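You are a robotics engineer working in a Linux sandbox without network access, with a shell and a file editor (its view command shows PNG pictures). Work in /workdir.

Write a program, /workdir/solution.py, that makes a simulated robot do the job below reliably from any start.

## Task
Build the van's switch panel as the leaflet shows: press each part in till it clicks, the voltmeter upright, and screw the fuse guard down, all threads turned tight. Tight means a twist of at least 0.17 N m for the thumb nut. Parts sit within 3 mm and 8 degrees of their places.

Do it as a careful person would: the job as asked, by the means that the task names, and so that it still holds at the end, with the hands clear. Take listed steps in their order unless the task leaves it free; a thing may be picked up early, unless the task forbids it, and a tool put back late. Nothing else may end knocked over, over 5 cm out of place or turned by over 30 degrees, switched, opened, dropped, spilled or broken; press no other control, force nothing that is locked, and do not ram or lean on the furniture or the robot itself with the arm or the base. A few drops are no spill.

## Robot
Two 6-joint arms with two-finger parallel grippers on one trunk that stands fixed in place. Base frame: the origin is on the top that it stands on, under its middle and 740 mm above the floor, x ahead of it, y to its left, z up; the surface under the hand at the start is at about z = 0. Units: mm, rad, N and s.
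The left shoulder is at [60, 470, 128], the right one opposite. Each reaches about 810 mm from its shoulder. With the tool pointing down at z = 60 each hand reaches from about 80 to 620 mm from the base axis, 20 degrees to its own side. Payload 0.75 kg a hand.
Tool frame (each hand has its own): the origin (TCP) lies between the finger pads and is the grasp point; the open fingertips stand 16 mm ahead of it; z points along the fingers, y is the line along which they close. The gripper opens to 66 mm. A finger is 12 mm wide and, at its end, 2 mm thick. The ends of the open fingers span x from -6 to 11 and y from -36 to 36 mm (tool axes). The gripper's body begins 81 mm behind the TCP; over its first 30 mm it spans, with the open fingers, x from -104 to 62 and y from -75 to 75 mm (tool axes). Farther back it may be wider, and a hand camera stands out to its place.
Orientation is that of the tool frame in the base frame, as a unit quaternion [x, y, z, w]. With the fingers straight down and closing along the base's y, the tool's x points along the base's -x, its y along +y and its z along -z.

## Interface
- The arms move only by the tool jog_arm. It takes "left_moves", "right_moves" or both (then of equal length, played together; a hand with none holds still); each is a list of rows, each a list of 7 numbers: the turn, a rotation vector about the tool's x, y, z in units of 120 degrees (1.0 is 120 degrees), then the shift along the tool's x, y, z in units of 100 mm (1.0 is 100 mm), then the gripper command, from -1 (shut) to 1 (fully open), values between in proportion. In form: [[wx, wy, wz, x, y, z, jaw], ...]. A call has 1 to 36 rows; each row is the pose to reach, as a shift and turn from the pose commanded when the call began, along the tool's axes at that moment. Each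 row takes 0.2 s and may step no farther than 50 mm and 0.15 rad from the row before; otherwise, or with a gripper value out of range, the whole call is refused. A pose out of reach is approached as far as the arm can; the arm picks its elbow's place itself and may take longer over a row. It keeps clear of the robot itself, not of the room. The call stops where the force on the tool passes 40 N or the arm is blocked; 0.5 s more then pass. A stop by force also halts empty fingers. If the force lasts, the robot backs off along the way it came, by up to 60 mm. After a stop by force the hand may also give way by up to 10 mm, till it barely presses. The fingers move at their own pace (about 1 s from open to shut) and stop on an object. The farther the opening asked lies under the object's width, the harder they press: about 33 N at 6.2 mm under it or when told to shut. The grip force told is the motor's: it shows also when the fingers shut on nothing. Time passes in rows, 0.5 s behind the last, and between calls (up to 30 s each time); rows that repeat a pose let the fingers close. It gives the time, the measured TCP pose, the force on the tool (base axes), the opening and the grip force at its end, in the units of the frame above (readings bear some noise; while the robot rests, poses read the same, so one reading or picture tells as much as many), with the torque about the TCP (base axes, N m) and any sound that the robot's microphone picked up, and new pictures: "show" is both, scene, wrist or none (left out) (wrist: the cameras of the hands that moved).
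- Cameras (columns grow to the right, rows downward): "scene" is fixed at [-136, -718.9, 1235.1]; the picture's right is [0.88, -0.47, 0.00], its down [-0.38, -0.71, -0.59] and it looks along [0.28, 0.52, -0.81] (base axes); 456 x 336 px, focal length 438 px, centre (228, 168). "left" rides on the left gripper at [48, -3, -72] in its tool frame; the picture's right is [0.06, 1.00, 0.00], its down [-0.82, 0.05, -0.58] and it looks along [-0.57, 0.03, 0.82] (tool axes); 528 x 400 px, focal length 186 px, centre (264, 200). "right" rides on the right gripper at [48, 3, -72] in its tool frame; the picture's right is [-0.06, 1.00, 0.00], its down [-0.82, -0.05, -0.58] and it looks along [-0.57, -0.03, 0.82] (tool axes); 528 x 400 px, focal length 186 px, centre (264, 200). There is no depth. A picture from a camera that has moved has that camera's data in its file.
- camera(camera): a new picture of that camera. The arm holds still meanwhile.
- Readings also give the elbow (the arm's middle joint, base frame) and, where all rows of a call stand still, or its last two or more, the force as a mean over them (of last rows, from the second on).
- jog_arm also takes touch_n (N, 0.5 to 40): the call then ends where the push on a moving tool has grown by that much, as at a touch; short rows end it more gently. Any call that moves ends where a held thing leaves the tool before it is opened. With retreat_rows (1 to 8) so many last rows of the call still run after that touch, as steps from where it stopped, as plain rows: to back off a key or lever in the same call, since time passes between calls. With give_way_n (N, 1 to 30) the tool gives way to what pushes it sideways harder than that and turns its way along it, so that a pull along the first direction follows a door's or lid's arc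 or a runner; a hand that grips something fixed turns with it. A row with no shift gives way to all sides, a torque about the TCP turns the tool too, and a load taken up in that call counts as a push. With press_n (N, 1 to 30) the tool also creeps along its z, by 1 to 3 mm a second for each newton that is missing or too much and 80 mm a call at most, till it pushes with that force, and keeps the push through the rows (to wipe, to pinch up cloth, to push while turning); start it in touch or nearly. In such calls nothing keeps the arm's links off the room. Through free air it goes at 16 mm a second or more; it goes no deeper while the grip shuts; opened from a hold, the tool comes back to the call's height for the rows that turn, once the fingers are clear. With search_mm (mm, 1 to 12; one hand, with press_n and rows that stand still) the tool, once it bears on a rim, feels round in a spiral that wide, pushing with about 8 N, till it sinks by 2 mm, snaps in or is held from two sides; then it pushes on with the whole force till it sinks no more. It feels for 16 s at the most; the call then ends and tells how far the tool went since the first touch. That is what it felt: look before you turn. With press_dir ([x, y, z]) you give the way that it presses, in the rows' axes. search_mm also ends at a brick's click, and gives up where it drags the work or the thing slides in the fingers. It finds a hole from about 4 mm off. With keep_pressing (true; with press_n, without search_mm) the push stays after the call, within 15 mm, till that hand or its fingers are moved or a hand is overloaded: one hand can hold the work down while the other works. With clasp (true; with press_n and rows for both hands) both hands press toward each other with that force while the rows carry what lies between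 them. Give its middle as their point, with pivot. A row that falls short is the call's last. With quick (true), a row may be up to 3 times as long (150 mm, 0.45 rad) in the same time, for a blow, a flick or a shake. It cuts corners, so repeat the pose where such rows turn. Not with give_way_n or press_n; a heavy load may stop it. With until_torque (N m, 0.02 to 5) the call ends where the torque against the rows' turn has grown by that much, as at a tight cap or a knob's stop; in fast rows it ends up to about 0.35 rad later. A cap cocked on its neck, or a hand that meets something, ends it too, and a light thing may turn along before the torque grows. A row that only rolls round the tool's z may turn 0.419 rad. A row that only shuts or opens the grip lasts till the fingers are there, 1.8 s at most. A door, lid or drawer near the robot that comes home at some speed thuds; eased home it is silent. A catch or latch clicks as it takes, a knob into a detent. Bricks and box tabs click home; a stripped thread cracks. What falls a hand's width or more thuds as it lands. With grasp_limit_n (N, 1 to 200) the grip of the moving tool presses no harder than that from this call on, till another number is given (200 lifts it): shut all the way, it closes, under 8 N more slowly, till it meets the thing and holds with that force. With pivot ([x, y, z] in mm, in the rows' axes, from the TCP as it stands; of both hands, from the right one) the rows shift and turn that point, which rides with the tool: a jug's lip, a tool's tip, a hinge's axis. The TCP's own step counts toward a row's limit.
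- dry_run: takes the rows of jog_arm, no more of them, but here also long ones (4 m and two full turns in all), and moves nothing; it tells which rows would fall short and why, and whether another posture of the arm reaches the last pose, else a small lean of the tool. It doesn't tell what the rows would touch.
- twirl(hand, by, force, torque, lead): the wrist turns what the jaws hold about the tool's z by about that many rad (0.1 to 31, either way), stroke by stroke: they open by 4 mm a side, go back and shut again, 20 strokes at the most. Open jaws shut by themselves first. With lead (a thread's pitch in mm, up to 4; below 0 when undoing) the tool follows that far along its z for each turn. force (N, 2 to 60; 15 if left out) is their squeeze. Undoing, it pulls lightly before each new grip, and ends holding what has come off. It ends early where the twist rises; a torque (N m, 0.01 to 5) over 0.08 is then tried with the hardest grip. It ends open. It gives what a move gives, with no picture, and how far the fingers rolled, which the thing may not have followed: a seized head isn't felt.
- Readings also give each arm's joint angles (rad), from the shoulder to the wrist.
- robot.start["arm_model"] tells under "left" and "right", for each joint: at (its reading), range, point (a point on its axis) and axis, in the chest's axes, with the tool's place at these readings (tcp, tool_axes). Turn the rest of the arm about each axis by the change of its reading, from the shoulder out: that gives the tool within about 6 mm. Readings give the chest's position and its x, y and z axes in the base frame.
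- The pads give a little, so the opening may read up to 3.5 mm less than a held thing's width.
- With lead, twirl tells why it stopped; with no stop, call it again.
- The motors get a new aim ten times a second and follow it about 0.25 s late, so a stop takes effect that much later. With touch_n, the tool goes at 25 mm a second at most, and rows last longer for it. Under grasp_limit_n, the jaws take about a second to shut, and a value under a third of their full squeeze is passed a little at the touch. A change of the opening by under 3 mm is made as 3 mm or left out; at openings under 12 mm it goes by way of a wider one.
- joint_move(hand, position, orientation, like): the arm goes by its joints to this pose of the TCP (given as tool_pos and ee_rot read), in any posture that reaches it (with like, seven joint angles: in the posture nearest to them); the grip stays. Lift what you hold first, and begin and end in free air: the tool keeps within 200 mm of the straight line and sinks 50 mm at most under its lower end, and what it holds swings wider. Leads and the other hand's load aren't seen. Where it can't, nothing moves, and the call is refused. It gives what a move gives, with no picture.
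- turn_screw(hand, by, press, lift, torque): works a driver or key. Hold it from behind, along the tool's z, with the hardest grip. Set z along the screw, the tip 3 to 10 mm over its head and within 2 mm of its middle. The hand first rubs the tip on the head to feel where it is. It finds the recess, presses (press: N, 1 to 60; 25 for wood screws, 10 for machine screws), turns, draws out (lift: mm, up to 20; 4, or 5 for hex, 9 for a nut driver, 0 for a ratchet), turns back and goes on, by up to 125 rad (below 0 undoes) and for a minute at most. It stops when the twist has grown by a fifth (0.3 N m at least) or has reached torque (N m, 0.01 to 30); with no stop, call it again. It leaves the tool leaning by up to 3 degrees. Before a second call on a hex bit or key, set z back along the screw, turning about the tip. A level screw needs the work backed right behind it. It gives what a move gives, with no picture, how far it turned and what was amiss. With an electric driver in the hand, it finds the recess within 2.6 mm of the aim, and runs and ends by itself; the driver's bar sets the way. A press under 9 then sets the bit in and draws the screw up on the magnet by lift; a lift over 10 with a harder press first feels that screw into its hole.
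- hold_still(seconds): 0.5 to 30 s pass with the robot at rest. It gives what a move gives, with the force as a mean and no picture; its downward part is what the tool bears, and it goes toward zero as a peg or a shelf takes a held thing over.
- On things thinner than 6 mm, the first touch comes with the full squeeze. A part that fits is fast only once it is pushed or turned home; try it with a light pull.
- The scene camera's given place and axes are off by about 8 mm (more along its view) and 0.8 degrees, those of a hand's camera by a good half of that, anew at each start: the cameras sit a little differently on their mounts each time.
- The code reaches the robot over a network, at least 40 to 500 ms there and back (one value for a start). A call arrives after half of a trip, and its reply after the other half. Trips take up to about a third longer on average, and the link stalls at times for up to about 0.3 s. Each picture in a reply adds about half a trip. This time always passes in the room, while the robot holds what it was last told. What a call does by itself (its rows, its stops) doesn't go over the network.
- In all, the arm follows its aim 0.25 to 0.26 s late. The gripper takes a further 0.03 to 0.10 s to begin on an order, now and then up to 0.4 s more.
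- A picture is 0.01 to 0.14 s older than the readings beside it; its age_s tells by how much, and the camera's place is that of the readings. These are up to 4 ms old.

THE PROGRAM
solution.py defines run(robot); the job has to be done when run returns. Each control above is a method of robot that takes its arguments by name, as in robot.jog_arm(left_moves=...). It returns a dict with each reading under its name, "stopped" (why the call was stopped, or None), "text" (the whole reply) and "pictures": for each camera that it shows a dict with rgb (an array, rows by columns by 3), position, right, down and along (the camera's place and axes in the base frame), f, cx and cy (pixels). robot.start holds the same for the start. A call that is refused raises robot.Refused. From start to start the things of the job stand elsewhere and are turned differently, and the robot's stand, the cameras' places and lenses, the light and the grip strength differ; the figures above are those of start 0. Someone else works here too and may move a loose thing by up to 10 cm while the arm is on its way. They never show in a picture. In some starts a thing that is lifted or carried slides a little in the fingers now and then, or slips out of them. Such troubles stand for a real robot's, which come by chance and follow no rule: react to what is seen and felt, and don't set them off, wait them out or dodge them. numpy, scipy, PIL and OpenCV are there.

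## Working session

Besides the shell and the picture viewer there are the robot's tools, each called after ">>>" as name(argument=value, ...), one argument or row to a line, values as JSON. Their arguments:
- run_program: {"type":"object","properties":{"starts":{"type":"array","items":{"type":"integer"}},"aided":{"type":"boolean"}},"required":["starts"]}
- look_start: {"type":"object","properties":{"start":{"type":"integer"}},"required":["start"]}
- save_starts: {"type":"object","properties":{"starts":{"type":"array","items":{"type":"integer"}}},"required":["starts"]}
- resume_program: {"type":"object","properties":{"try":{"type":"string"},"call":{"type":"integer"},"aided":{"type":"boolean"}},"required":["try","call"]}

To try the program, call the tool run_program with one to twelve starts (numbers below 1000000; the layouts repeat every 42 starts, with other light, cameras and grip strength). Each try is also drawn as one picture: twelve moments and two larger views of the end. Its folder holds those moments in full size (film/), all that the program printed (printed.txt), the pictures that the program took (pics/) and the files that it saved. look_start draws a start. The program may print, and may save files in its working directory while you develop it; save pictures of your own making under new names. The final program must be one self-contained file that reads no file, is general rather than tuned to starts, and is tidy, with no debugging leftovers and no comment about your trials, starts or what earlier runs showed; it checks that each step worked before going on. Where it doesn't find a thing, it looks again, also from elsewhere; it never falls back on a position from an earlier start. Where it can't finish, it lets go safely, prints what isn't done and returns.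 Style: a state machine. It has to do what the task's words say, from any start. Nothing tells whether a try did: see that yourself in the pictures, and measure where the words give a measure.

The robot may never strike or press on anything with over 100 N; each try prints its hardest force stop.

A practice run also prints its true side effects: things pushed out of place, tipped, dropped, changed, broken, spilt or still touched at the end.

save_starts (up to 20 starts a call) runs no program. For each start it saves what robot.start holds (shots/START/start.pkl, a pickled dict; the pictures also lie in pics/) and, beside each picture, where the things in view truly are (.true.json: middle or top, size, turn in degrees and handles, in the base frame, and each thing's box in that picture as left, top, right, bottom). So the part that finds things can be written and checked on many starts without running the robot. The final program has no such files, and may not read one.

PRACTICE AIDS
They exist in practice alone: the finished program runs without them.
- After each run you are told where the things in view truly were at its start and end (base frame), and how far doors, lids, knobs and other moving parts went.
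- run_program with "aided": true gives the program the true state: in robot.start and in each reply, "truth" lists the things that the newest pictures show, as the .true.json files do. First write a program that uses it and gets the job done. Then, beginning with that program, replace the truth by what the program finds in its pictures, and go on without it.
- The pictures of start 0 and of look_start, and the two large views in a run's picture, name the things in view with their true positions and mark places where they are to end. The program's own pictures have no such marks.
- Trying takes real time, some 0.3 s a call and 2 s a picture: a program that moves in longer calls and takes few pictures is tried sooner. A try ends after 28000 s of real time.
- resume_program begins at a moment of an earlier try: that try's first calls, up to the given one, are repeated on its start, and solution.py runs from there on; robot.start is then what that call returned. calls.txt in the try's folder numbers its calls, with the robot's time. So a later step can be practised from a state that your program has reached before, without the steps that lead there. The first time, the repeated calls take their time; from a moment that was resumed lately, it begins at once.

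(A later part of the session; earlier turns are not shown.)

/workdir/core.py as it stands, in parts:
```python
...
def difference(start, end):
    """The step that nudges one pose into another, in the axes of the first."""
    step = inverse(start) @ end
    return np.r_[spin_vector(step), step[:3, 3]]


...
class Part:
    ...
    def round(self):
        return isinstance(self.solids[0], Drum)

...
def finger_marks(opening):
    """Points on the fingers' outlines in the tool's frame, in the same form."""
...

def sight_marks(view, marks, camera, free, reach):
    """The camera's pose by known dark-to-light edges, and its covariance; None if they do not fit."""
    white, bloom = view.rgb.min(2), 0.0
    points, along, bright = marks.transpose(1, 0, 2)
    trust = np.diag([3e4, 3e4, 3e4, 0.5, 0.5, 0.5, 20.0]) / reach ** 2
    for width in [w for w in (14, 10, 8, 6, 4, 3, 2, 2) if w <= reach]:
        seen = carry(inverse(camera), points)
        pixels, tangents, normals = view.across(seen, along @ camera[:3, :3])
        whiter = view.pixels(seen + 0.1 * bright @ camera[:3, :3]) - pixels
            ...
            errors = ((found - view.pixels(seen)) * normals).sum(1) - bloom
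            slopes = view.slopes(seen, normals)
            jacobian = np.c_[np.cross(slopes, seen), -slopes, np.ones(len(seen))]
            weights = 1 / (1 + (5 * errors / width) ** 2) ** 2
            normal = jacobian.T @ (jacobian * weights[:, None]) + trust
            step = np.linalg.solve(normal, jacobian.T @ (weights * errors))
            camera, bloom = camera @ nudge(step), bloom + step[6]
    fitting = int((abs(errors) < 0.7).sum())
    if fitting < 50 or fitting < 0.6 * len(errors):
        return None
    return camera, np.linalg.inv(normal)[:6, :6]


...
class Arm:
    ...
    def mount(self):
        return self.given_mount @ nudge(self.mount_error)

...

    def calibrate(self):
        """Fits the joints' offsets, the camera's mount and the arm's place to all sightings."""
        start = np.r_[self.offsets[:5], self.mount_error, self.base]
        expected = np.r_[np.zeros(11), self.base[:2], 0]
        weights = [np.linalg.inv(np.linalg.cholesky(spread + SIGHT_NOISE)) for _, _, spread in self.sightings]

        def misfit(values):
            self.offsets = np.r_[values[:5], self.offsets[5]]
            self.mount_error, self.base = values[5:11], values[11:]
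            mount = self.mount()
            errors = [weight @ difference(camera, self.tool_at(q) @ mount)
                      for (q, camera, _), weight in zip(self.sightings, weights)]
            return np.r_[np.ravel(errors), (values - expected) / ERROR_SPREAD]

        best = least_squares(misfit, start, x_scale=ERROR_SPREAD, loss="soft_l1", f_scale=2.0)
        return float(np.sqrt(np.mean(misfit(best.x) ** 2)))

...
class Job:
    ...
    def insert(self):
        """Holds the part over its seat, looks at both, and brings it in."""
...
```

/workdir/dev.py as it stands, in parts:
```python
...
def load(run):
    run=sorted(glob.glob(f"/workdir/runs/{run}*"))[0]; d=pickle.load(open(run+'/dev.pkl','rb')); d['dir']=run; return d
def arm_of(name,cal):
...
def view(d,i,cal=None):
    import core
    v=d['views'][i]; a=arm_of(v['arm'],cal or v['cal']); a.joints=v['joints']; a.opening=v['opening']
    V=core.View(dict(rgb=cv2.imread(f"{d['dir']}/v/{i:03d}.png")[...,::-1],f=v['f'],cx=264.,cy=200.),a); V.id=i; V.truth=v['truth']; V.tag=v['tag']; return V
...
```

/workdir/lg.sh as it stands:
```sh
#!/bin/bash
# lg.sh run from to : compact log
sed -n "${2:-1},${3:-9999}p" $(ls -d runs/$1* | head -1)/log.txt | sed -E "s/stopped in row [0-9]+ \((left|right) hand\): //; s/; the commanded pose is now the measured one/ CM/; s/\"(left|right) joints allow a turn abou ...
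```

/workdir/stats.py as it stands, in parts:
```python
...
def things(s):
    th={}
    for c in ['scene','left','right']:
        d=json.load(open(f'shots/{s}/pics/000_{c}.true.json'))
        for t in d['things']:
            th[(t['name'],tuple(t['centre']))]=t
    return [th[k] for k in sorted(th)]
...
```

```bash
cd /workdir && for s in 2 3 4 11; do echo "-- $s"; grep -h "^TRIAL" runs/024_start$s/log.txt | sed -E 's/  */ /g; s/\[ /[/g; s/ \]/]/g; s/TRIAL //; s/bias \[[^]]*\] //; s/ tilt [0-9.]* end/ /; s/(left|right) [0-9]+ (True|False) truth//' | tr '\n' '|' | sed 's/\.0//g'; echo; done; ./lg.sh 024_start2 1 400 150 | grep -v "^found" | sed -n '/== insert/,$p' | sed -n 32,100p
```

```text
-- 2
2 2.5 n 4 h 7  [-0.69 -1.36 6.97]  [-45. 107. 62.] yaw 91 tilt 9|3 2.5 n 2 h 5.5  [13 -1.47 5.54]  [-44. 109. 61.] yaw 90 tilt 14|0 4.5 n 3 h 4.9  [-1.19 0.23 4.89]  [-46. 107. 61.] yaw 91 tilt 1|1 4.5 n 3 h 4.9  [0.39 0.3 4.89]  [-46. 108. 61.] yaw 91 tilt 2|2 4.5 n 1 h 4.8  [-0.78 0.73 4.75]  [-46. 107. 61.] yaw 90 tilt 2|3 4.5 n 2 h 3.7  [0.97 -4.65 3.7]  [-43. 109. 61.] yaw 90 tilt 16|0 2.5 n 3 h 5  [-17 -07 54]  [-46. 107. 61.] yaw 90 tilt 0|1 2.5 n 5 h 6.1  [0.69 0.61 69]  [-46. 109. 62.] yaw 91 tilt 1|2 2.5 n 1 h 5.7  [-0.62 0.38 5.74]  [-46. 108. 62.] yaw 90 tilt 0|3 2.5 n 2 h 4.7  [-01 1.4 4.71]  [-46. 108. 61.] yaw 90 tilt 3|0 4.5 n 2 h 4.4  [-0.12 1.22 4.43]  [-47. 108. 61.] yaw 90 tilt 4|1 4.5 n 3 h 5.1  [0.95 0.64 5.12]  [-46. 109. 61.] yaw 90 tilt 2|2 4.5 n 1 h 4.4  [-1.26 -0.85 4.35]  [-46. 109. 61.] yaw 91 tilt 3|3 4.5 n 1 h 4.9  [-0.13 -0.2 4.94]  [-47. 107. 61.] yaw 90 tilt 4|0 2.5 n 6 h 5.2  [-0.77 -0.14 5.22]  [-46. 109. 61.] yaw 90 tilt 2|1 2.5 n 2 h 5  [-0.5 -07 52]  [-46. 108. 61.] yaw 90 tilt 2|2 2.5 n 1 h 5.4  [-03 0.21 5.36]  [-46. 107. 61.] yaw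 90 tilt 1|3 2.5 n 2 h 5.4  [-2.61 -26 5.36]  [-48. 110. 62.] yaw 89 tilt 3|
-- 3
3 2.5 n 1 h 2.6  [1.17 -0.4 2.61]  [-46. 109. 62.] yaw 90 tilt 0|0 4.5 n 1 h 1.7  [0.77 1.16 1.72]  [-47. 109. 61.] yaw 90 tilt 6|1 4.5 n 1 h 2  [1.45 -0.36 1.96]  [-46. 109. 62.] yaw 91 tilt 2|2 4.5 n 1 h 1.3  [2.12 0.74 1.26]  [-47. 109. 61.] yaw 90 tilt 1|3 4.5 n 1 h 2  [1.55 0.12 1.98]  [-46. 109. 61.] yaw 90 tilt 2|0 2.5 n 1 h 2  [1.15 0.88 1.97]  [-47. 109. 61.] yaw 91 tilt 6|1 2.5 n 1 h 3.4  [0.87 -0.34 3.42]  [-46. 109. 62.] yaw 90 tilt 2|2 2.5 n 1 h 2.9  [0.9 0.41 2.94]  [-47. 108. 61.] yaw 90 tilt 5|3 2.5 n 1 h 3.4  [0.71 -0.49 3.37]  [-46. 109. 62.] yaw 90 tilt 1|0 4.5 n 1 h 3.4  [0.32 -0.42 3.44]  [-46. 109. 62.] yaw 90 tilt 2|1 4.5 n 1 h 2.9  [1. -0.36 2.88]  [-47. 109. 61.] yaw 91 tilt 5|2 4.5 n 1 h 2.5  [-0.21 2. 2.51]  [-48. 108. 61.] yaw 90 tilt 11|3 4.5 n 1 h 3.6  [1.13 -0.35 3.57]  [-47. 69. 62.] yaw 90 tilt 4|0 2.5 n 1 h 3.4  [-0.71 -0.7 3.39]  [-46. 68. 61.] yaw 90 tilt 2|1 2.5 n 1 h 2.9  [0.41 -0.36 2.92]  [-47. 68. 61.] yaw 90 tilt 6|
-- 4
0 4.5 n 7 h 6.7  [-0.35 -1.84 6.71]  [-45. 107. 61.] yaw 90 tilt 4|1 4.5 n 5 h 6.5  [-0.46 -0.67 6.52]  [-45. 108. 61.] yaw 90 tilt 2|2 4.5 n 1 h 6.3  [0.25 -0.51 6.29]  [-45. 107. 61.] yaw 90 tilt 2|3 4.5 n 2 h 6.1  [-0.41 2.4 6.11]  [-48. 107. 61.] yaw 93 tilt 6|0 2.5 n 7 h 6.2  [-0.34 -1.49 6.15]  [-46. 108. 62.] yaw 90 tilt 6|1 2.5 n 5 h 6.3  [-0.23 -07 6.28]  [-47. 108. 61.] yaw 90 tilt 1|2 2.5 n 4 h 6.5  [04 0.34 6.52]  [-47. 108. 62.] yaw 90 tilt 3|3 2.5 n 2 h 5  [-0.47 4.53 4.97]  [-50. 107. 61.] yaw 89 tilt 17|0 4.5 n 7 h 11.7  [-0.93 -4.78 11.71]  [-42. 108. 67.] yaw 90 tilt 1|1 4.5 n 5 h 6.3  [-0.43 0.52 6.26]  [-46. 108. 61.] yaw 91 tilt 3|2 4.5 n 1 h 5.8  [-0.43 0.52 5.8]  [-47. 108. 61.] yaw 90 tilt 2|3 4.5 n 2 h 5  [-0.24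 2.78 53]  [-48. 108. 61.] yaw 89 tilt 9|0 2.5 n 7 h 5.9  [0.44 -1.27 5.87]  [-46. 109. 62.] yaw 90 tilt 5|1 2.5 n 5 h 6.2  [-08 0.27 6.21]  [-46. 109. 62.] yaw 90 tilt 1|2 2.5 n 3 h 6.5  [-0.48 -05 6.46]  [-46. 109. 62.] yaw 90 tilt 4|3 2.5 n 2 h 5.4  [-07 1.13 5.36]  [-47. 109. 61.] yaw 91 tilt 3|0 4.5 n 5 h 5.3  [-0.38 0.48 5.26]  [-47. 108. 61.] yaw 90 tilt 2|1 4.5 n 5 h 5.4  [0.5 08 5.39]  [-47. 109. 61.] yaw 91 tilt 1|
-- 11
3 2.5 n 2 h 5.4  [0.19 1.12 5.36]  [-45. 108. 61.] yaw 90 tilt 8|0 4.5 n 1 h 3.7  [1.55 -0.5 3.7]  [-46. 109. 61.] yaw 90 tilt 2|1 4.5 n 1 h 3.9  [0.91 -0.14 3.9]  [-46. 109. 61.] yaw 90 tilt 1|2 4.5 n 1 h 3.1  [0.15 -0.23 3.1]  [-46. 108. 60.] yaw 90 tilt 1|3 4.5 n 1 h 4.8  [-09 -0.35 4.83]  [-45. 108. 62.] yaw 90 tilt 9|0 2.5 n 1 h 4.7  [0.57 -0.56 4.73]  [-47. 109. 62.] yaw 90 tilt 0|1 2.5 n 1 h 4.7  [0.49 -0.14 4.65]  [-47. 109. 62.] yaw 90 tilt 2|2 2.5 n 1 h 3.4  [0.58 1.36 3.41]  [-48. 109. 61.] yaw 90 tilt 10|3 2.5 n 2 h 4.8  [-1. 6. 4.77]  [-50. 107. 61.] yaw 90 tilt 17|0 4.5 n 7 h 7.2  [-0.99 -11 7.21]  [-45. 107. 62.] yaw 90 tilt 2|1 4.5 n 5 h 6.4  [-0.27 0.14 6.36]  [-46. 107. 61.] yaw 90 tilt 4|2 4.5 n 3 h 6.6  [-1.24 0.58 6.6]  [-46. 107. 61.] yaw 91 tilt 2|3 4.5 n 2 h 4.6  [-0.56 4.74 4.6]  [-49. 107. 60.] yaw 90 tilt 11|0 2.5 n 1 h 5  [-0.3 09 4.99]  [-47. 107. 62.] yaw 90 tilt 3|1 2.5 n 2 h 5.1  [-0.35 -0.59 57]  [-47. 107. 62.] yaw 90 tilt 0|2 2.5 n 1 h 4.5  [-0.24 -0.32 4.51]  [-47. 108. 61.] yaw 90 tilt 0|3 2.5 n 2 h 4.2  [1.2 0.24 4.24]  [-47. 108. 61.] yaw 90 tilt 3|0 4.5 n 1 h 4.7  [-0.53 0.19 4.71]  [-47. 108. 61.] yaw 90 tilt 2|1 4.5 n 1 h 4.9  [-0.42 -0.39 4.9]  [-47. 107. 62.] yaw 90 tilt 2|
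 search [1.03 -1.47 5.54] [2.8 0.9 4.7]
TRIAL 3 2.5 n 2 h 5.5 tilt 14.0 bias [-0. -0.] end [1.03 -1.47 5.54] left 38 True truth [-44. 109. 61.] yaw 90.0 tilt 14
lifted truth [-46. 108. 69.] yaw 90.0 tilt 14
SETBACK it did not find its way in
hand v62 q 0.28 [-45.1 107. 99.] [0.21 0. 0. -0.04 -0.87 -0.79] 17.7 truth [-45. 107. 100.] yaw 90.0 tilt 14
decide 7.2 [-112. 60. 11.45] 52.33
== put_down [orange fuse] call 154 t 495.0
hand v63 q 0.52 [-111.2 60.1 28.4] [-0.13 0.01 0.02 0.03 -1.31 -2.33] 17.7 truth [-112. 61. 28.] yaw -120.0 tilt 103
put [-0.26 0.27 2.28] [-3.2 4.3 6.8]
== locate [orange fuse] call 162 t 516.2
close v64 q 0.78 [-111. 59.8 11.6] [1.07 -0.25 0.14] 89 truth [-111. 60. 12.] yaw -120.0 tilt 90
== pick [orange fuse] call 168 t 546.3
plan 4.1 left tilt 52 lean 37 True 10.0
pre v67 q 0.70 [-111.5 59.7 11.5] [-0.51 -0.12 -0.] truth [-111. 60. 12.] yaw -120.0 tilt 90
at grasp 0.5 [0.33 0.01 0.22] [-1. 1.7 0.1]
closed 17.9 18.9 [0.77 0.52 0.2]
hand v68 q 0.45 [-111.6 59. 40.8] [-0. -0. -0. 0.07 0.09 -0.05] 17.9 truth [-111. 59. 41.] yaw -120.0 tilt 90
decide 2.0 [-46. 108. 55.7] 52.33
== insert [orange fuse] call 180 t 570.7
hand v69 q 0.42 [-45.1 107.3 69.3] [-0. -0. -0. 0.03 -0.05 0.02] 17.9 truth [-45. 107. 70.] yaw 90.0 tilt 0
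console [-0.03 0.12 -0.12]
 land [0.08 0.52 5.76] [1.5 -1.8 5.6]
 land [0.82 1.22 5.58] [2.4 0.3 5.9]
 land [-1.25 0.23 4.98] [-0.5 1.3 7.3]
 centre [-1.19 0.23 4.89] [-1.9 0. 8.7]
TRIAL 0 4.5 n 3 h 4.9 tilt 1.0 bias [0. 0.] end [-1.19 0.23 4.89] left 52 True truth [-46. 107. 61.] yaw 91.0 tilt 1
lifted truth [-46. 109. 68.] yaw 91.0 tilt 1
 land [1.03 0.56 5.44] [0.5 0.9 6.2]
 leg [0.86 0.64 5.3] [1.8 -2.5 4.2]
 leg [0.89 0.48 5.2] [-3.7 5.7 7.]
 centre [0.39 0.3 4.89] [-0.9 2.2 8.1]
TRIAL 1 4.5 n 3 h 4.9 tilt 2.0 bias [-0.13 0.31] end [0.39 0.3 4.89] left 52 True truth [-46. 108. 61.] yaw 91.0 tilt 2
lifted truth [-44. 108. 69.] yaw 91.0 tilt 2
 land [-0.77 0.77 4.32] [0.1 0.6 6.8]
 leg [-0.73 0.82 4.3] [1.8 -5.3 2.1]
 untilt [-0.8 0.69 4.83] [0.3 3.6 8.]
 centre [-0.78 0.73 4.75] [0.4 -0.4 8.5]
TRIAL 2 4.5 n 1 h 4.8 tilt 2.0 bias [0.11 -0.22] end [-0.78 0.73 4.75] left 52 True truth [-46. 107. 61.] yaw 90.0 tilt 2
lifted truth [-44. 108. 70.] yaw 91.0 tilt 2
 land [-0.25 -0.57 5.5] [0.5 0.7 6.7]
reply None {'went': [4.3, 1.0, -1.7]} [-3.1 2.7 7.1] 17.9
 search [1.14 -4.73 3.67] [-3.1 2.7 7.1]
 centre [0.97 -4.65 3.7] [2.6 -2.4 5.4]
TRIAL 3 4.5 n 2 h 3.7 tilt 16.0 bias [0.39 -0.12] end [0.97 -4.65 3.7] left 52 True truth [-43. 109. 61.] yaw 90.0 tilt 16
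lifted truth [-47. 108. 70.] yaw 90.0 tilt 16
SETBACK it did not find its way in
hand v78 q 0.18 [-45.5 108.8 98.3] [0.27 0. -0. -0.15 1.48 -0.04] 17.9 truth [-46. 109. 100.] yaw 90.0 tilt 16
decide 6.6 [-112. 120. 11.45] 37.67
== put_down [orange fuse] call 247 t 673.4
hand v79 q 0.55 [-112. 121.2 32.5] [0.32 0. -0. -0.13 1.31 -0.8] 17.9 truth [-114. 121. 34.] yaw -90.0 tilt 107
put [0.25 1.04 0.97] [0. -0.4 1.1]
== locate [orange fuse] call 255 t 697.0
close v80 q 0.78 [-111.7 121.8 11.3] [-0.36 -0.59 -0.12] 89 truth [-112. 122. 12.] yaw -90.0 tilt 90
== pick [orange fuse] call 260 t 720.7
plan 3.4 left tilt 45 lean 45 True 10.0
pre v83 q 0.68 [-111.3 121.7 11.5] [0.37 -0.13 0.] truth [-112. 122. 12.] yaw -90.0 tilt 90
at grasp 0.9 [-0.06 -0.44 0.77] [-1.3 2.1 1.]
closed 17.9 18.9 [0.16 -0.66 0.73]
hand v84 q 0.24 [-111.4 121.5 40.7] [-0. 0. 0. 0. 0.01 -0.01] 17.9 truth [-112. 121. 41.] yaw -90.0 tilt 90
decide 1.5 [-46. 108. 55.7] 45.10
== insert [orange fuse] call 274 t 747.3
hand v85 q 0.30 [-45.4 108.7 68.1] [0. 0. 0. 0.04 -0.14 0.05] 17.9 truth [-45. 108. 68.] yaw 90.0 tilt 0
console [-0.08 0.09 0.06]
 land [-0.25 -0.17 6.24] [0.4 -0.7 5.1]
 land [-0.8 1.25 5.67] [-0.4 0.2 4.4]
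 land [-1.01 0.01 5.1] [0.3 -0.7 3.1]
 centre [-1.07 -0.07 5.04] [1.2 -2.5 7.]
TRIAL 0 2.5 n 3 h 5.0 tilt 0.0 bias [-0. -0.] end [-1.07 -0.07 5.04] left 45 True truth [-46. 107. 61.] yaw 90.0 tilt 0
lifted truth [-46. 109. 68.] yaw 90.0 tilt 1
```

```bash
cd /workdir && ./lg.sh 024_start3 1 900 150 | grep -B12 -A16 "== press" | head -50; for s in 0 1 10 2 3 4 5 7 8 9; do ./lg.sh 022_start$s 1 2000 150 | grep -A14 "== press.*fuse" | grep "push\|press" | cut -c1-70 | tr '\n' '|' ; echo; done | grep . | cut -c1-1500
```

```text
TRIAL 0 4.5 n 1 h 3.4 tilt 2.0 bias [0.38 -0.08] end [0.32 -0.42 3.44] left 53 True truth [-46. 109. 62.] yaw 90.0 tilt 2
lifted truth [-47. 108. 72.] yaw 90.0 tilt 2
 land [0.99 -0.38 3.25] [0.6 0.2 4.]
 centre [1. -0.36 2.88] [-5.1 7.5 8.9]
TRIAL 1 4.5 n 1 h 2.9 tilt 5.0 bias [0.01 0.62] end [1. -0.36 2.88] left 53 True truth [-47. 109. 61.] yaw 91.0 tilt 5
lifted truth [-46. 109. 71.] yaw 90.0 tilt 5
 land [-1.51 1.87 2.79] [-0.5 -1.1 3.6]
 leg [-1.34 1.99 2.32] [2.9 -4.9 1.]
 untilt [-0.18 1.96 2.53] [-0.9 2.7 6.3]
 centre [-0.21 2. 2.51] [-0.7 2.3 6.2]
TRIAL 2 4.5 n 1 h 2.5 tilt 11.0 bias [0.22 -0.2] end [-0.21 2. 2.51] left 53 True truth [-48. 108. 61.] yaw 90.0 tilt 11
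seat v99 q 0.35 [-45.7 108.4 56.4] [-0.01 0.01 0. 0.39 -0.26 0.71] truth [-48. 109. 61.] yaw 90.0 tilt 14
== press [orange fuse] call 334 t 785.6
push 0.0 [0.09 -2.26 5.] [-0.3 -2. 12.7] []
push 4.0 [-0.12 -2.25 4.87] [1. -4.4 14.] []
push 8.0 [0.17 -2.23 4.89] [0.8 -4.4 18.1] []
push 12.0 [0.17 -2.49 4.45] [1.2 -4. 21.8] []
push 16.0 [1.47 -2.39 3.67] [1.1 -6.2 27.4] []
push 18.0 [1.59 -2.4 3.58] [2.5 -5. 28.1] []
push 20.0 [2.72 -2.51 0.59] [3.9 -6.9 27.2] ['snap']
push 20.0 [2.97 -2.42 0.46] [7. -8.2 23.1] ['snap']
== done [orange fuse] call 352 t 812.6
== locate [red fuse] call 352 t 812.6
close v100 q 0.61 [-160.2 75.5 7.2] [-1.61 -0.94 -0.71] 116 truth [-160. 76. 6.] yaw -53.0 tilt 115
== pick [red fuse] call 356 t 832.7
SETBACK there is no way to grip it
== locate [red fuse] call 360 t 845.0
close v103 q 0.65 [-160.2 75.3 7.3] [0.02 -0.14 0.09] 115 truth [-160. 76. 6.] yaw -53.0 tilt 115
== pick [red fuse] call 364 t 861.9
== press [orange fuse] call 150 t 507.5|push 0.0 [-0.29 -0.44 6.67] [0.1 -0.2 0.2] []|push 5.0 [0.64 -2.15 6.5] [1.2 -1.3 5.1] []|push 10.0 [0.04 -1.08 5.58] [0.3 -0.7 11.6] []|push 15.0 [-2.39 -2.24 3.68] [1. -0.7 15.3] []|push 16.0 [-2.28 -2.96 0.35] [0.5 -3.8 15.3] ['snap']|push 17.0 [-2.29 -3.01 0.37] [0.2 -2.2 17.9] ['snap']|
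== press [orange fuse] call 338 t 651.7|push 0.0 [2.68 0.27 8.01] [0.3 0.4 0.3] []|push 5.0 [2.46 0.27 6.35] [0.3 -0.4 0.3] []|push 6.0 [2.64 0.22 6.07] [0.3 1.3 7.7] []|push 11.0 [2.66 1.64 4.8] [1.1 2.8 12.4] []|push 16.0 [2.75 3.25 3.82] [1.1 4.6 19.7] []|push 21.0 [4. 6.08 0.95] [-1. 5. 25.5] []|push 22.0 [3.98 5.98 0.96] [-1.8 6.7 28.7] []|push 27.0 [3.99 5.96 0.88] [-1.1 5.4 32.9] []|== press [orange fuse] call 362 t 693.8|push 0.0 [1.61 -1.42 4.35] [0.4 -0.9 0.4] []|push 5.0 [0.98 -0.36 2.03] [-0.5 -1.5 2.4] []|push 6.0 [1.08 -1.33 1.64] [-1.2 -0.8 7.2] []|push 11.0 [0.1 -1.55 1.66] [0.1 0.5 11.1] []|push 16.0 [0.06 -1.79 1.63] [0.1 -1.3 17.9] []|push 21.0 [0.06 -1.79 1.54] [0.2 -1. 19.8] []|push 26.0 [-0.14 -2.05 0.04] [1.3 -1.9 26.1] ['snap']|push 27.0 [-0.14 -1.97 0.03] [0.6 -1.9 31.6] ['snap']|
== press [orange fuse] call 481 t 1069.8|push 0.0 [0.18 -1.2 8.31] [0.6 -0.3 -0.2] []|push 5.0 [-0.2 -0.27 5.51] [0.2 0. 3.5] []|push 6.0 [-0. -0.44 5.41] [0.2 0.1 6.2] []|push 11.0 [1.03 -1.18 4.87] [0.1 -1.5 10.8] []|push 16.0 [1.05 -2.46 4.18] [1.5 -4.1 16.7] []|push 21.0 [0.71 -3.05 3.58] [1.3 -3.7 19.4] []|push 26.0 [0.69 -4.56 1.97] [2.3 -5.2 24.1] []|push 27.0 [0.68 -4.44 1.9] [1.9 -4.7 29.3] []|push 32.0 [0.67 -4.5 1.89] [1.8 -6.3 33.6] []|== press [orange fuse] call 502 t 1114.0|
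```

```bash
cd /workdir
./lg.sh 024_start0 1 900 130 | sed -n '/== screw/,/== done/p' | grep -v "^ grip" | sed -E 's/ q6 [-0-9.]+//; s/\[\]//' | head -62
```

```text
== screw [left nut] call 125 t 435.1
land [0.67 -0.33 6.38] [0.8 0. 11.3]
turned [0.83 -0.18 5.64] [3.1 -6. 1.3] [0.18 -0.06 0.06]
truth [-46. 140. 83.] yaw -177.0 tilt 0
pull [-0.2 -0.38 6.05] [1.7 -2.3 -8.9]
 stroke twist 0.02 lag 0.85 [-0.91 0.36 14.62] [-3.3 2.5 -0.1] 24.1 
 stroke twist 0.04 lag 0.76 [-0.69 0.12 13.82] [0.1 -0.1 4.8] 24.4 
 stroke twist -0.01 lag 0.56 [0.07 -0.05 15.69] [0.8 -3.7 -0.4] 24.1 
 stroke twist 0.04 lag 0.55 [1.14 -0.73 14.16] [-1.3 1.8 0.1] 24.1 
 stroke twist 0.06 lag 0.75 [-0.6 0.33 14.67] [0.4 -2.5 0.4] 24.4 
 stroke twist 0.09 lag 0.4 [3.49 -2.09 14.51] [1.2 -2.3 0.8] 23.7 
truth [-47. 140. 78.] yaw 130.0 tilt 0
 step twist 0.3 lag 0.66 [-0.33 -0.04 15.39] [-1.2 3.2 0.6] 23.7 
 step twist 0.28 lag 1.01 [-0.34 -0.12 15.39] [-2.1 1.1 0.4] 23.7 
 step twist 0.3 lag 0.66 [-0.31 -0.24 15.34] [-2.1 2.1 -0.4] 23.7 
 step twist 0.28 lag 0.87 [-0.32 -0.33 15.34] [-0.6 1.3 0.5] 23.7 
 step twist 0.27 lag 1.12 [-0.37 -0.44 15.35] [-1.3 0.8 0.5] 23.7 
 step twist 0.23 lag 0.87 [-0.33 -0.66 15.34] [-0.6 0.8 1.9] 23.7 
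 step twist 0.23 lag 0.8 [-0.37 -0.62 15.44] [-0.3 0.8 -0.3] 23.7 
truth [-47. 140. 78.] yaw 129.0 tilt 0
== done [left nut] call 196 t 556.7
== screw [right nut] call 233 t 661.5
land [0.29 -0.37 5.57] [1.2 1.5 9.1]
turned [0.75 -0.47 4.65] [3.7 5.3 0.3] [0.03 -0.04 0.04]
truth [-47. -40. 83.] yaw 127.0 tilt 0
pull [-0.54 0.46 5.57] [0.3 2.8 -14.6]
 stroke twist 0.05 lag 0.68 [-0.65 -2.2 15.78] [-1.1 -2.6 -0.5] 24.1 
 stroke twist 0.06 lag 0.88 [-0.37 -0.22 12.21] [1.4 2.7 0.8] 24.4 
 stroke twist 0.05 lag 1.05 [0.02 4.36 18.39] [2. 3.7 0.7] 23.3 
 stroke twist 0.04 lag 0.84 [-0.73 -0.51 17.53] [-0.1 -2.1 -0.2] 24.1 
 stroke twist 0.05 lag 1.04 [0.03 4.15 14.61] [1.5 1.2 0.] 23.7 
 stroke twist 0.03 lag 0.76 [-0.32 0.67 15.12] [-0.8 -1.4 -0.5] 24.1 
 stroke twist 0.19 lag 0.52 [-0.17 7.77 15.46] [5.8 11.9 1.4] 20.0 
truth [-47. -42. 78.] yaw 78.0 tilt 0
 step twist 0.13 lag 0.38 [-0.36 -1.31 13.63] [-0.5 -2. 1.3] 23.3 
 step twist 0.12 lag 0.57 [-0.23 -1.23 13.64] [0.6 -1. 3.8] 23.3 
 step twist 0.2 lag 0.77 [0.02 -1.1 13.63] [0.9 -2.9 3.2] 23.3 
 step twist 0.18 lag 0.94 [0.17 -1.02 13.64] [0.9 -1.5 5.5] 23.3 
 step twist 0.21 lag 1.09 [0.26 -1. 13.63] [2.2 -1.9 5.6] 23.3 
 step twist 0.26 lag 0.86 [0.24 -0.99 13.63] [0.3 -1.5 -0.1] 23.3 
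 step twist 0.25 lag 1.04 [0.25 -1.02 13.64] [1. -1.2 -0.2] 23.3 
 step twist 0.29 lag 1.45 [0.21 -1.02 13.63] [0.7 -1.5 -0.3] 23.3 
 step twist 0.31 lag 1.14 [0.22 -1.04 13.62] [1.1 -1.8 0.5] 23.3 
 step twist 0.35 lag 1.2 [0.5 -0.93 13.63] [1.7 -1.4 4.2] 23.3 
 step twist 0.39 lag 1.41 [0.5 -1.05 13.63] [0.6 -3.2 0.3] 23.3 
 step twist 0.42 lag 1.57 [0.98 -0.95 13.72] [1.7 -1.1 0.4] 23.3 
 step twist 0.36 lag 1.19 [1.3 -0.95 13.36] [2.7 -0.8 0.8] 23.7 
 step twist 0.31 lag 0.84 [2.21 -0.76 13.73] [1.9 1.3 1.8] 23.3 
 step twist 0.16 lag 0.88 [2.83 -1.3 13.37] [3.4 0.5 0.2] 23.3 
 step twist 0.15 lag 0.92 [3.68 -1.55 13.34] [2.8 -0.7 1.7] 22.9 
truth [-47. -42. 77.] yaw 67.0 tilt 0
== done [right nut] call 332 t 818.4
```

```bash
cd /workdir && for s in 0 1 8 10; do echo "-- $s"; awk '/== screw/{printf "\nSCREW "} /^(land|pull|turned)/{printf "%s %s %s %s | ",$1,$2,$3,$4} /^   stroke/{printf "S%s ",$3} /^   grip/{printf "g%s ",$3} /^   step/{printf "%s ",$3} /^truth/{printf "(z%s y%s) ",$4,$6} /SETBACK/{printf "!%s ",substr($0,9,40)}' <(./lg.sh 024_start$s 1 900 200 | sed 's/^ /   /' | sed -n '/== screw/,$p') | cut -c1-900; done; ./lg.sh 024_start8 1 900 150 | grep -B12 -m1 "SETBACK row"; ./lg.sh 024_start9 1 900 150 | grep -B7 -m1 "SETBACK the left arm cannot"
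```

```text
-- 0

SCREW land [0.67 -0.33 6.38] | turned [0.83 -0.18 5.64] | (z83.] y-177.0) pull [-0.2 -0.38 6.05] | g-0.02 S0.02 g0.06 S0.04 g-0.03 S-0.01 g0.05 S0.04 g-0.02 S0.06 g0.0 S0.09 (z78.] y130.0) g0.03 0.3 0.28 0.3 0.28 0.27 0.23 0.23 (z78.] y129.0) !the fingers met something on their way 
SCREW land [0.29 -0.37 5.57] | turned [0.75 -0.47 4.65] | (z83.] y127.0) pull [-0.54 0.46 5.57] | g0.03 S0.05 g-0.03 S0.06 g0.01 S0.05 g0.06 S0.04 g-0.07 S0.05 g-0.03 S0.03 g-0.02 S0.19 (z78.] y78.0) g-0.04 0.13 0.12 0.2 0.18 0.21 0.26 0.25 0.29 0.31 0.35 0.39 0.42 0.36 0.31 0.16 0.15 (z77.] y67.0) 
-- 1

SCREW land [-0.2 -0.25 5.28] | turned [0.25 -0.15 4.35] | (z83.] y160.0) pull [-0.34 0.07 4.65] | g0.01 S0.04 g-0.0 S0.03 g-0.05 S0.04 g0.04 S0.06 g0.03 S0.05 g-0.01 S0.07 g-0.03 !the left arm was stopped: the held thing !the left arm was stopped: the held thing !it did not click home !the left arm was stopped: the held thing 
-- 8

SCREW land [-0.43 1.09 5.16] | turned [-0.65 0.47 4.25] | (z83.] y128.0) pull [-0.61 0.41 4.46] | g-0.0 S0.06 g-0.02 S0.08 g0.01 S0.08 g-0.01 S0.04 g-0.01 S0.04 g-0.04 S0.16 (z78.] y77.0) g-0.05 0.11 0.14 0.07 0.05 0.09 0.04 0.18 (z78.] y77.0) !the fingers met something on their way !row 1 steps farther than a row can; noth !row 1 steps farther than a row can; noth !row 1 steps farther than a row can; noth !row 1 steps farther than a row can; noth !row 1 steps farther than a row can; noth !row 1 steps farther than a row can; noth !row 1 steps farther than a row can; noth !row 1 steps farther than a row can; noth !row 1 steps farther than a row can; noth !row 1 steps farther than a row can; noth !row 1 steps farther than a row can; noth !row 1 steps farther than a row can; noth !row 1 steps farther than a row can; noth !row 1 steps farther than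 a row can; noth !row 1 steps farther than a 
-- 10

SCREW land [-0.38 0.6 4.79] | turned [-0.82 0.57 4.] | (z83.] y-157.0) pull [-0.71 0.57 4.1] | g0.08 S0.04 g-0.01 S0.02 g-0.03 S0.03 g0.05 S0.07 g-0.02 S0.01 g0.06 S0.14 (z78.] y147.0) g0.13 0.31 0.27 0.28 0.22 0.19 0.27 0.24 (z78.] y146.0) !the fingers met something on their way !the fingers met something on their way 
SCREW land [0.27 0.05 6.31] | turned [0.18 0.36 5.13] | (z83.] y-56.0) pull [-0.3 0.69 6.19] | g-0.01 S0.06 g-0.00 S0.05 g-0.03 S0.05 g-0.01 S0.03 g0.05 S0.06 g-0.02 S0.25 (z78.] y-112.0) g-0.08 0.16 0.17 0.21 0.16 0.06 0.13 0.1 0.11 0.2 0.26 0.29 0.34 0.32 0.3 0.28 0.13 (z77.] y-118.0) 
 step twist 0.09 lag 0.43 q6 2.66 [-0.46 0.79 14.29] [-0.1 -2. 0.3] 23.4 []
 step twist 0.04 lag 0.26 q6 2.64 [-0.44 0.77 14.3] [-0.3 -3.1 -0.1] 23.2 []
 step twist 0.18 lag 0.84 q6 2.63 [-0.55 0.8 14.29] [0.5 -3.5 -0.3] 23.2 []
truth [-46. 140. 78.] yaw 77.0 tilt 0
== done [left nut] call 222 t 668.6
== locate [right nut] call 222 t 668.6
close v66 q 0.76 [-159.2 -417.4 11.6] [-0.31 -0.77 -0.73] 139 truth [-159. -417. 10.] yaw 44.0 tilt 39
== pick [right nut] call 228 t 702.9
plan 20.7 right tilt 119 lean 20 False 6
pre v69 q 0.77 [-158.8 -417.3 11.3] [0.28 0.14 -0.12] truth [-159. -417. 10.] yaw 44.0 tilt 39
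at grasp 42.5 [-0.77 -0.91 41.96] [0.2 1.3 -0.5]
SETBACK the fingers met something on their way
SETBACK row 1 steps farther than a row can; nothing moved
hand v53 q 0.14 [-111.3 0.4 30.5] [-0.18 -0. -0. -0.01 -1.21 0.37] 17.8 truth [-111. 0. 31.] yaw -120.0 tilt 79
put [-0.24 1.01 0.88] [0.2 1.9 3.9]
== locate [orange fuse] call 119 t 363.2
close v54 q 0.78 [-113.2 1.3 10.9] [-1.04 0.15 -0.53] 89 truth [-113. 1. 12.] yaw -120.0 tilt 90
== pick [orange fuse] call 124 t 389.7
plan 2.9 left tilt 37 lean 52 True 10.0
SETBACK the left arm finds no free way
SETBACK the left arm cannot go straight there
```

```bash
cd /workdir && ./lg.sh 024_start1 1 900 150 | sed -n '/== locate .left nut/,$p' | grep -v "^ grip\|^ step" | sed -n 1,75p | cut -c1-135
```

```text
== locate [left nut] call 87 t 306.4
close v47 q 0.74 [-95.3 -215.6 18.5] [0.17 0.02 1.54] 173 truth [-96. -215. 16.] yaw 23.0 tilt 0
== pick [left nut] call 93 t 334.1
SETBACK there is no way to grip it
== locate [left nut] call 97 t 341.8
close v50 q 0.74 [-95.5 -215.4 18.5] [-0.3 0.73 3.01] 173 truth [-96. -215. 16.] yaw 23.0 tilt 0
== pick [left nut] call 101 t 361.6
SETBACK there is no way to grip it
== locate [left nut] call 105 t 369.1
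close v53 q 0.75 [-95.5 -215.5 18.5] [0.65 0.23 3.01] 173 truth [-96. -215. 16.] yaw 23.0 tilt 0
== pick [left nut] call 111 t 395.9
SETBACK there is no way to grip it
== locate [left nut] call 115 t 403.6
close v56 q 0.75 [-95.1 -215.2 15.2] [0.41 0.77 -0.26] 2 truth [-96. -215. 16.] yaw 23.0 tilt 0
== pick [left nut] call 119 t 423.5
plan 3.2 right tilt 0 lean 0 True 10.0
pre v59 q 0.73 [-95.2 -215. 15.5] [0.04 0.24 0.] truth [-96. -215. 16.] yaw 23.0 tilt 0
at grasp 0.5 [0.13 -0.21 0.39] [0.6 0.1 1.3]
closed 23.9 25 [-0.5 -0.86 -0.23]
hand v60 q 0.72 [-96.3 -215.7 42.] [-0. -0.01 -0. 0.16 0.99 -2.2] 23.9 truth [-96. -215. 44.] yaw 23.0 tilt 0
decide 3.0 [-112. 0. 15.5] 0.46
== put_down [left nut] call 129 t 442.9
hand v61 q 0.82 [-112.7 0.7 35.8] [0. 0. -0. 0.02 0. 0.] 23.9 truth [-112. 1. 38.] yaw 28.0 tilt 0
put [0.37 0.47 0.39] [-0.1 -0.1 0.8]
== locate [left nut] call 136 t 458.9
close v62 q 0.67 [-111.3 -0.4 15.5] [0.24 0.25 0.02] 1 truth [-112. 0. 16.] yaw 28.0 tilt 0
== pick [left nut] call 141 t 479.7
plan 0.2 left tilt 0 lean 0 True 10.0
pre v65 q 0.50 [-110.7 -0.2 15.5] [0.59 0.15 0.] truth [-112. 0. 16.] yaw 28.0 tilt 0
at grasp 1.3 [-0.04 0.38 -1.18] [1. -3.9 -0.2]
closed 23.4 25 [0.09 1.11 -1.11]
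hand v66 q 0.71 [-111.6 0.4 43.9] [0. -0. 0. 0.05 -0.04 -0.03] 23.4 truth [-112. 1. 44.] yaw 27.0 tilt 1
decide 0.0 [-46. 140. 77.] 0.12
== insert [left nut] call 152 t 501.8
hand v67 q 0.77 [-46.9 139.7 90.8] [-0. -0. 0. -0.02 -0.11 -0.06] 23.4 truth [-47. 139. 92.] yaw 117.0 tilt 0
console [-0.08 -0.19 0.11]
== screw [left nut] call 155 t 511.1
land [-0.2 -0.25 5.28] [0. -0.6 11.4]
turned [0.25 -0.15 4.35] [0.8 -2. 5.] [-0.04 -0.01 0.06]
truth [-46. 140. 83.] yaw 160.0 tilt 0
pull [-0.34 0.07 4.65] [0.6 -1.8 -9.1]
 stroke twist 0.04 lag 0.66 q6 -2.72 [-0.77 -0.12 15.96] [0.3 0.7 -0.7] 24.4 []
 stroke twist 0.03 lag 0.54 q6 -2.74 [-0.93 -0.11 14.66] [-2.8 4.3 0.8] 24.3 []
 stroke twist 0.04 lag 0.91 q6 -2.72 [-1.66 1.12 14.38] [0.6 -1.3 -0.2] 23.9 []
 stroke twist 0.06 lag 0.69 q6 -2.73 [0.05 0.31 14.47] [0.9 -4.4 -0.3] 24.4 []
 stroke twist 0.05 lag 0.74 q6 -2.74 [0.36 -0.08 13.8] [1.3 -2.3 -0.8] 23.8 []
 stroke twist 0.07 lag 0.68 q6 -2.73 [2.19 -0.75 16.19] [1.1 -4.4 0.7] 24.4 []
SETBACK the left arm was stopped: the held thing left the tool CM
== survey [left nut] call 218 t 632.3
lost: ['left nut']
== survey [left nut] call 242 t 737.9
found left nut 0.33 [-48.07 149.58 67.7] 111
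lost: []
== locate [left nut] call 253 t 783.2
close v99 q 0.73 [-48.1 141.9 77.] [-0.07 -7.69 9.34] 1 truth [-48. 141. 78.] yaw 106.0 tilt 0
== pick [left nut] call 258 t 809.1
plan 0.2 left tilt 0 lean 1 True 10.0
pre v102 q 0.62 [-48.2 142. 77.] [0.26 -0.12 -0.04] truth [-48. 141. 78.] yaw 106.0 tilt 0
at grasp 1.2 [0.84 0.22 -0.57] [-1.5 1.7 0.2]
closed 24.3 25 [0.02 0.37 -1.1]
SETBACK the left arm was stopped: the held thing left the tool CM
== survey [left nut] call 273 t 840.3
found left nut 0.21 [-44.05 136.52 69.9] 90
lost: []
== locate [left nut] call 284 t 889.4
close v113 q 0.66 [-47.9 141.8 77.3] [-3.82 5.24 7.44] 1 truth [-48. 141. 78.] yaw 106.0 tilt 0
== press [left nut] call 288 t 911.5
push 0.0 [-0.35 0.15 2.22] [0.4 0. 0.9] []
push 0.0 [0.58 -0.7 0.23] [0. -0.8 -0.1] []
push 0.0 [-0.23 0.77 0.5] [0.3 -0.1 0.4] []
push 4.0 [0.03 0.67 0.37] [-0.7 0.5 10.1] []
push 8.0 [0.13 0.43 0.37] [-0.4 1.8 14.7] []
push 12.0 [0.04 0.51 0.37] [-1.6 2.2 14.6] []
push 16.0 [0.08 0.23 0.32] [-3.2 4. 18.8] []
push 20.0 [0.12 0.6 0.38] [1.7 -1.4 17.6] []
```

```bash
cd /workdir && ls runs/024_start8; sed -n 226,240p runs/024_start8/calls.txt | cut -c1-260; python3 - <<'E'
import dev,numpy as np
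from core import *
for r,i in (('024_start8',69),('024_start9',56)):
    d=dev.load(r); v=d['views'][i]; print(v['arm'],v['joints'],v['tool'][:3,3],v['tool'][:3,2],len(d['views']))
E
cat stats.py | head -20; python3 - <<'E'
import sys; sys.path.insert(0,'/workdir')
from stats import things
from collections import defaultdict
D=defaultdict(list)
for s in range(42):
    for t in things(s): D[t['name']].append(int(t['tilt']))
for k,v in D.items():
    if k in('thumb nut','dimmer knob','voltmeter','charging module','outlet module','blade fuse','fuse guard','rocker module'):
        from collections import Counter; print(k,sorted(Counter(v).items()))
E
```

```text
calls.txt
dev.pkl
f
film
film.png
log.txt
m
pics
printed.txt
solution.py
v
226 693.2 s jog_arm
227 696.0 s jog_arm
228 702.9 s jog_arm
229 708.8 s jog_arm
230 713.9 s jog_arm
231 714.4 s camera
232 716.5 s jog_arm
233 717.9 s jog_arm
234 719.2 s jog_arm
235 720.6 s jog_arm
236 721.9 s jog_arm
237 723.1 s jog_arm
right [ 0.18 -0.37  2.5   0.03  1.34  0.08] [-144.99 -417.12   81.29] [-0.34 -0.   -0.94] 70
left [ 1.36  0.97  0.59 -0.27  1.79 -2.27] [-111.53  -19.02   66.47] [ 0.16  0.26 -0.95] 57
import json,collections
import numpy as np
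def things(s):
    th={}
    for c in ['scene','left','right']:
        d=json.load(open(f'shots/{s}/pics/000_{c}.true.json'))
        for t in d['things']:
            th[(t['name'],tuple(t['centre']))]=t
    return [th[k] for k in sorted(th)]
if __name__=='__main__':
    by=collections.defaultdict(list)
    for s in list(range(45))+[84]:
        for t in things(s): by[t['name']].append((s,t))
    for n,l in by.items():
        if n in('switch console','switch kit board'): 
            print(n,collections.Counter((tuple(t['centre']),t['yaw'],tuple(t['size'])) for s,t in l));continue
        l=[(s,t) for s,t in l if s<42]
        c=np.array([t['centre'] for s,t in l])
        print(n,len(l),set(tuple(t['size']) for s,t in l),c.min(0),c.max(0))
        print('   ',collections.Counter((t['tilt'],t['centre'][2]) for s,t in l).most_common())
blade fuse [(59, 1), (90, 151), (100, 1), (111, 1), (115, 1), (117, 3), (121, 1), (128, 1), (180, 2)]
charging module [(0, 33), (80, 3), (81, 5)]
dimmer knob [(0, 30), (25, 1), (28, 2), (29, 1), (30, 1), (31, 2), (32, 1), (34, 1), (90, 3)]
fuse guard [(0, 34), (5, 6), (8, 1)]
outlet module [(0, 33), (80, 1), (81, 7)]
rocker module [(0, 2), (59, 2), (60, 1), (61, 1), (62, 1), (64, 1), (68, 1), (70, 2), (71, 1), (72, 1), (74, 1), (77, 1), (80, 1), (81, 1), (82, 2), (83, 1), (84, 138), (90, 1), (95, 3), (104, 1), (106, 1), (107, 1), (108, 2)]
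thumb nut [(0, 68), (21, 1), (22, 2), (23, 1), (24, 1), (25, 2), (39, 1), (40, 2), (42, 1), (49, 2), (50, 1), (90, 2)]
voltmeter [(0, 29), (80, 1), (81, 12)]
```

```bash
cd /workdir && cat > t40.py <<'E'
import dev,numpy as np,core,copy,glob,sys
from core import *
src=open('core.py').read()
for r in sorted(glob.glob('runs/02[24]_start*')):
    try: d=dev.load(r.split('/')[1]+'/..'[:0]) if 0 else None
    except: pass
    import pickle; d=pickle.load(open(r+'/dev.pkl','rb')); d['dir']=r
    out=[]
    for name in('left','right'):
        ids=[v['id'] for v in d['views'] if v['arm']==name and 'calibrate' in v['tag']][:10]
        V=[dev.view(d,i,d['views'][ids[-1]]['cal']) for i in ids]; a=V[0].arm
        blend=copy.copy(V[0]); blend.rgb=np.mean([v.rgb for v in V],0)
        g={}; s=src[src.index('def sight_marks'):src.index('# ----',src.index('def sight_marks'))].replace("    if fitting < 50 or","    print('  ',fitting,len(errors),round(bloom,2),end=' ')\n    if 0 and fitting < 50 and")
        exec(s,vars(core),g); print(r[5:],name,round(blend.opening,1),end=' ')
        f=g['sight_marks'](blend,finger_marks(blend.opening),a.mount(),np.ones_like(blend.free),10)
        print(None if f is None else difference(a.mount(),f[0])*[57,57,57,1,1,1],end=' |')
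    print()
E
python3 t40.py 2>&1 | sed 's/  */ /g'
```

```text
022_start0 left 65.9 73 73 -1.11 [-0.64 -1.04 1.96 1.3 0.29 -2.09] |022_start0 right 65.9 57 57 -0.9 [-0.59 0.67 -0.36 -1.28 0.12 -1.41] |
022_start1 left 66.0 74 74 -1.05 [-0.56 1.79 -2.78 -2.81 0.6 -2.15] |022_start1 right 66.0 63 63 -1.03 [-0.65 -0.04 0.34 0.04 -0.03 -1.76] |
022_start10 left 65.9 63 63 -1.15 [-0.26 1.18 -1.99 -1.58 0.9 -2.3 ] |022_start10 right 65.9 70 70 -1.04 [-0.67 -0.47 0.92 0.35 0.12 -1.9 ] |
022_start2 left 66.0 63 63 -0.77 [-0.52 -0.66 1.51 0.56 0.08 -1.51] |022_start2 right 66.0 69 69 -0.66 [-0.68 0.58 -1.49 -0.75 0.14 -1.98] |
022_start3 left 66.0 69 69 -1.02 [-0.46 0.71 -1.04 -0.85 0.53 -2.42] |022_start3 right 66.0 None |
022_start4 left 66.0 59 59 -0.81 [-0.35 1.78 -2.3 -2.44 0.32 -1.72] |022_start4 right 66.0 64 64 -1.08 [-0.55 0.85 -1.27 -1.38 0.49 -2.35] |
022_start5 left 66.0 63 63 -1.04 [-0.46 0.04 0.24 -0.09 0.47 -2.29] |022_start5 right 66.0 66 66 -0.65 [-0.36 -1.38 1.19 2.23 0.13 -1.61] |
022_start7 left 66.0 55 55 -0.7 [-0.45 -1.04 1.54 1.41 0.4 -2.22] |022_start7 right 66.0 62 62 -0.96 [-0.13 -0.13 -0.36 0.21 0.66 -1.77] |
022_start8 left 66.0 73 73 -1.08 [-0.36 0.95 -1.12 -1.49 0.49 -2.15] |022_start8 right 66.0 53 53 -1.03 [-0.46 2.1 -3.13 -3.29 0.52 -2.17] |
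022_start9 left 66.1 64 64 -0.72 [-0.53 2.55 -3.48 -3.67 0.24 -2.59] |022_start9 right 66.1 51 51 -0.76 [-0.31 -1.6 2.48 2.11 0.87 -1.93] |
024_start0 left 65.9 74 74 -1.07 [-0.65 -0.91 1.92 1.13 0.25 -2.07] |024_start0 right 65.9 59 59 -0.92 [-0.55 0.62 -0.42 -1.11 0.38 -1.61] |
024_start1 left 66.0 66 66 -1.1 [-0.51 1.87 -2.76 -2.96 0.77 -2.17] |024_start1 right 66.0 68 68 -1.06 [-0.67 -0.07 0.39 0.16 -0.08 -1.79] |
024_start10 left 65.9 61 61 -1.16 [-0.1 1.2 -2.01 -1.6 1.15 -2.18] |024_start10 right 65.9 70 70 -1.08 [-0.72 -0.64 0.91 0.76 0.1 -2.07] |
024_start11 left 66.0 76 76 -1.12 [-0.13 0.68 -0.08 -1.09 0.64 -1.75] |024_start11 right 66.0 66 66 -0.66 [-0.62 0.46 -1.01 -0.49 -0.04 -1.66] |
024_start12 left 66.0 70 70 -1.03 [-0.52 3.59 -4.83 -5.18 0.5 -1.78] |024_start12 right 66.0 80 80 -1.0 [-0.35 -1.14 1.19 1.86 0.42 -1.85] |
024_start2 left 66.0 55 55 -0.75 [-0.63 -0.67 1.46 0.61 -0.09 -1.51] |024_start2 right 66.0 60 60 -0.72 [-0.51 0.98 -1.45 -1.42 0.31 -1.89] |
024_start3 left 66.0 64 64 -1.01 [-0.43 0.83 -1.07 -1.08 0.46 -2.23] |024_start3 right 66.0 72 72 -1.09 [-0.59 3.36 -3.9 -5.21 -0.28 -2.32] |
024_start4 left 66.0 71 71 -0.95 [-0.54 1.98 -2.22 -2.81 0.18 -2.01] |024_start4 right 66.0 68 68 -1.05 [-0.6 0.75 -1.27 -1.2 0.4 -2.36] |
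024_start5 left 66.0 53 53 -0.81 [-0.28 -0.16 0.17 0.33 0.43 -1.62] |024_start5 right 66.0 65 65 -0.67 [-0.36 -1.42 1.23 2.29 0.3 -2.02] |
024_start7 left 66.0 57 57 -0.67 [-0.45 -1.17 1.54 1.61 0.44 -2.14] |024_start7 right 66.0 65 65 -0.98 [-0.1 -0.18 -0.36 0.28 0.79 -1.97] |
024_start8 left 66.0 73 73 -1.1 [-0.37 0.82 -1.12 -1.28 0.4 -2.19] |024_start8 right 66.0 62 62 -1.0 [-0.44 2.27 -3.11 -3.53 0.6 -2.2 ] |
024_start9 left 66.1 62 62 -0.66 [-0.61 2.87 -3.43 -4.44 0.02 -2.26] |024_start9 right 66.1 57 57 -0.71 [-0.43 -2.2 2.43 3.22 0.61 -1.61] |
```

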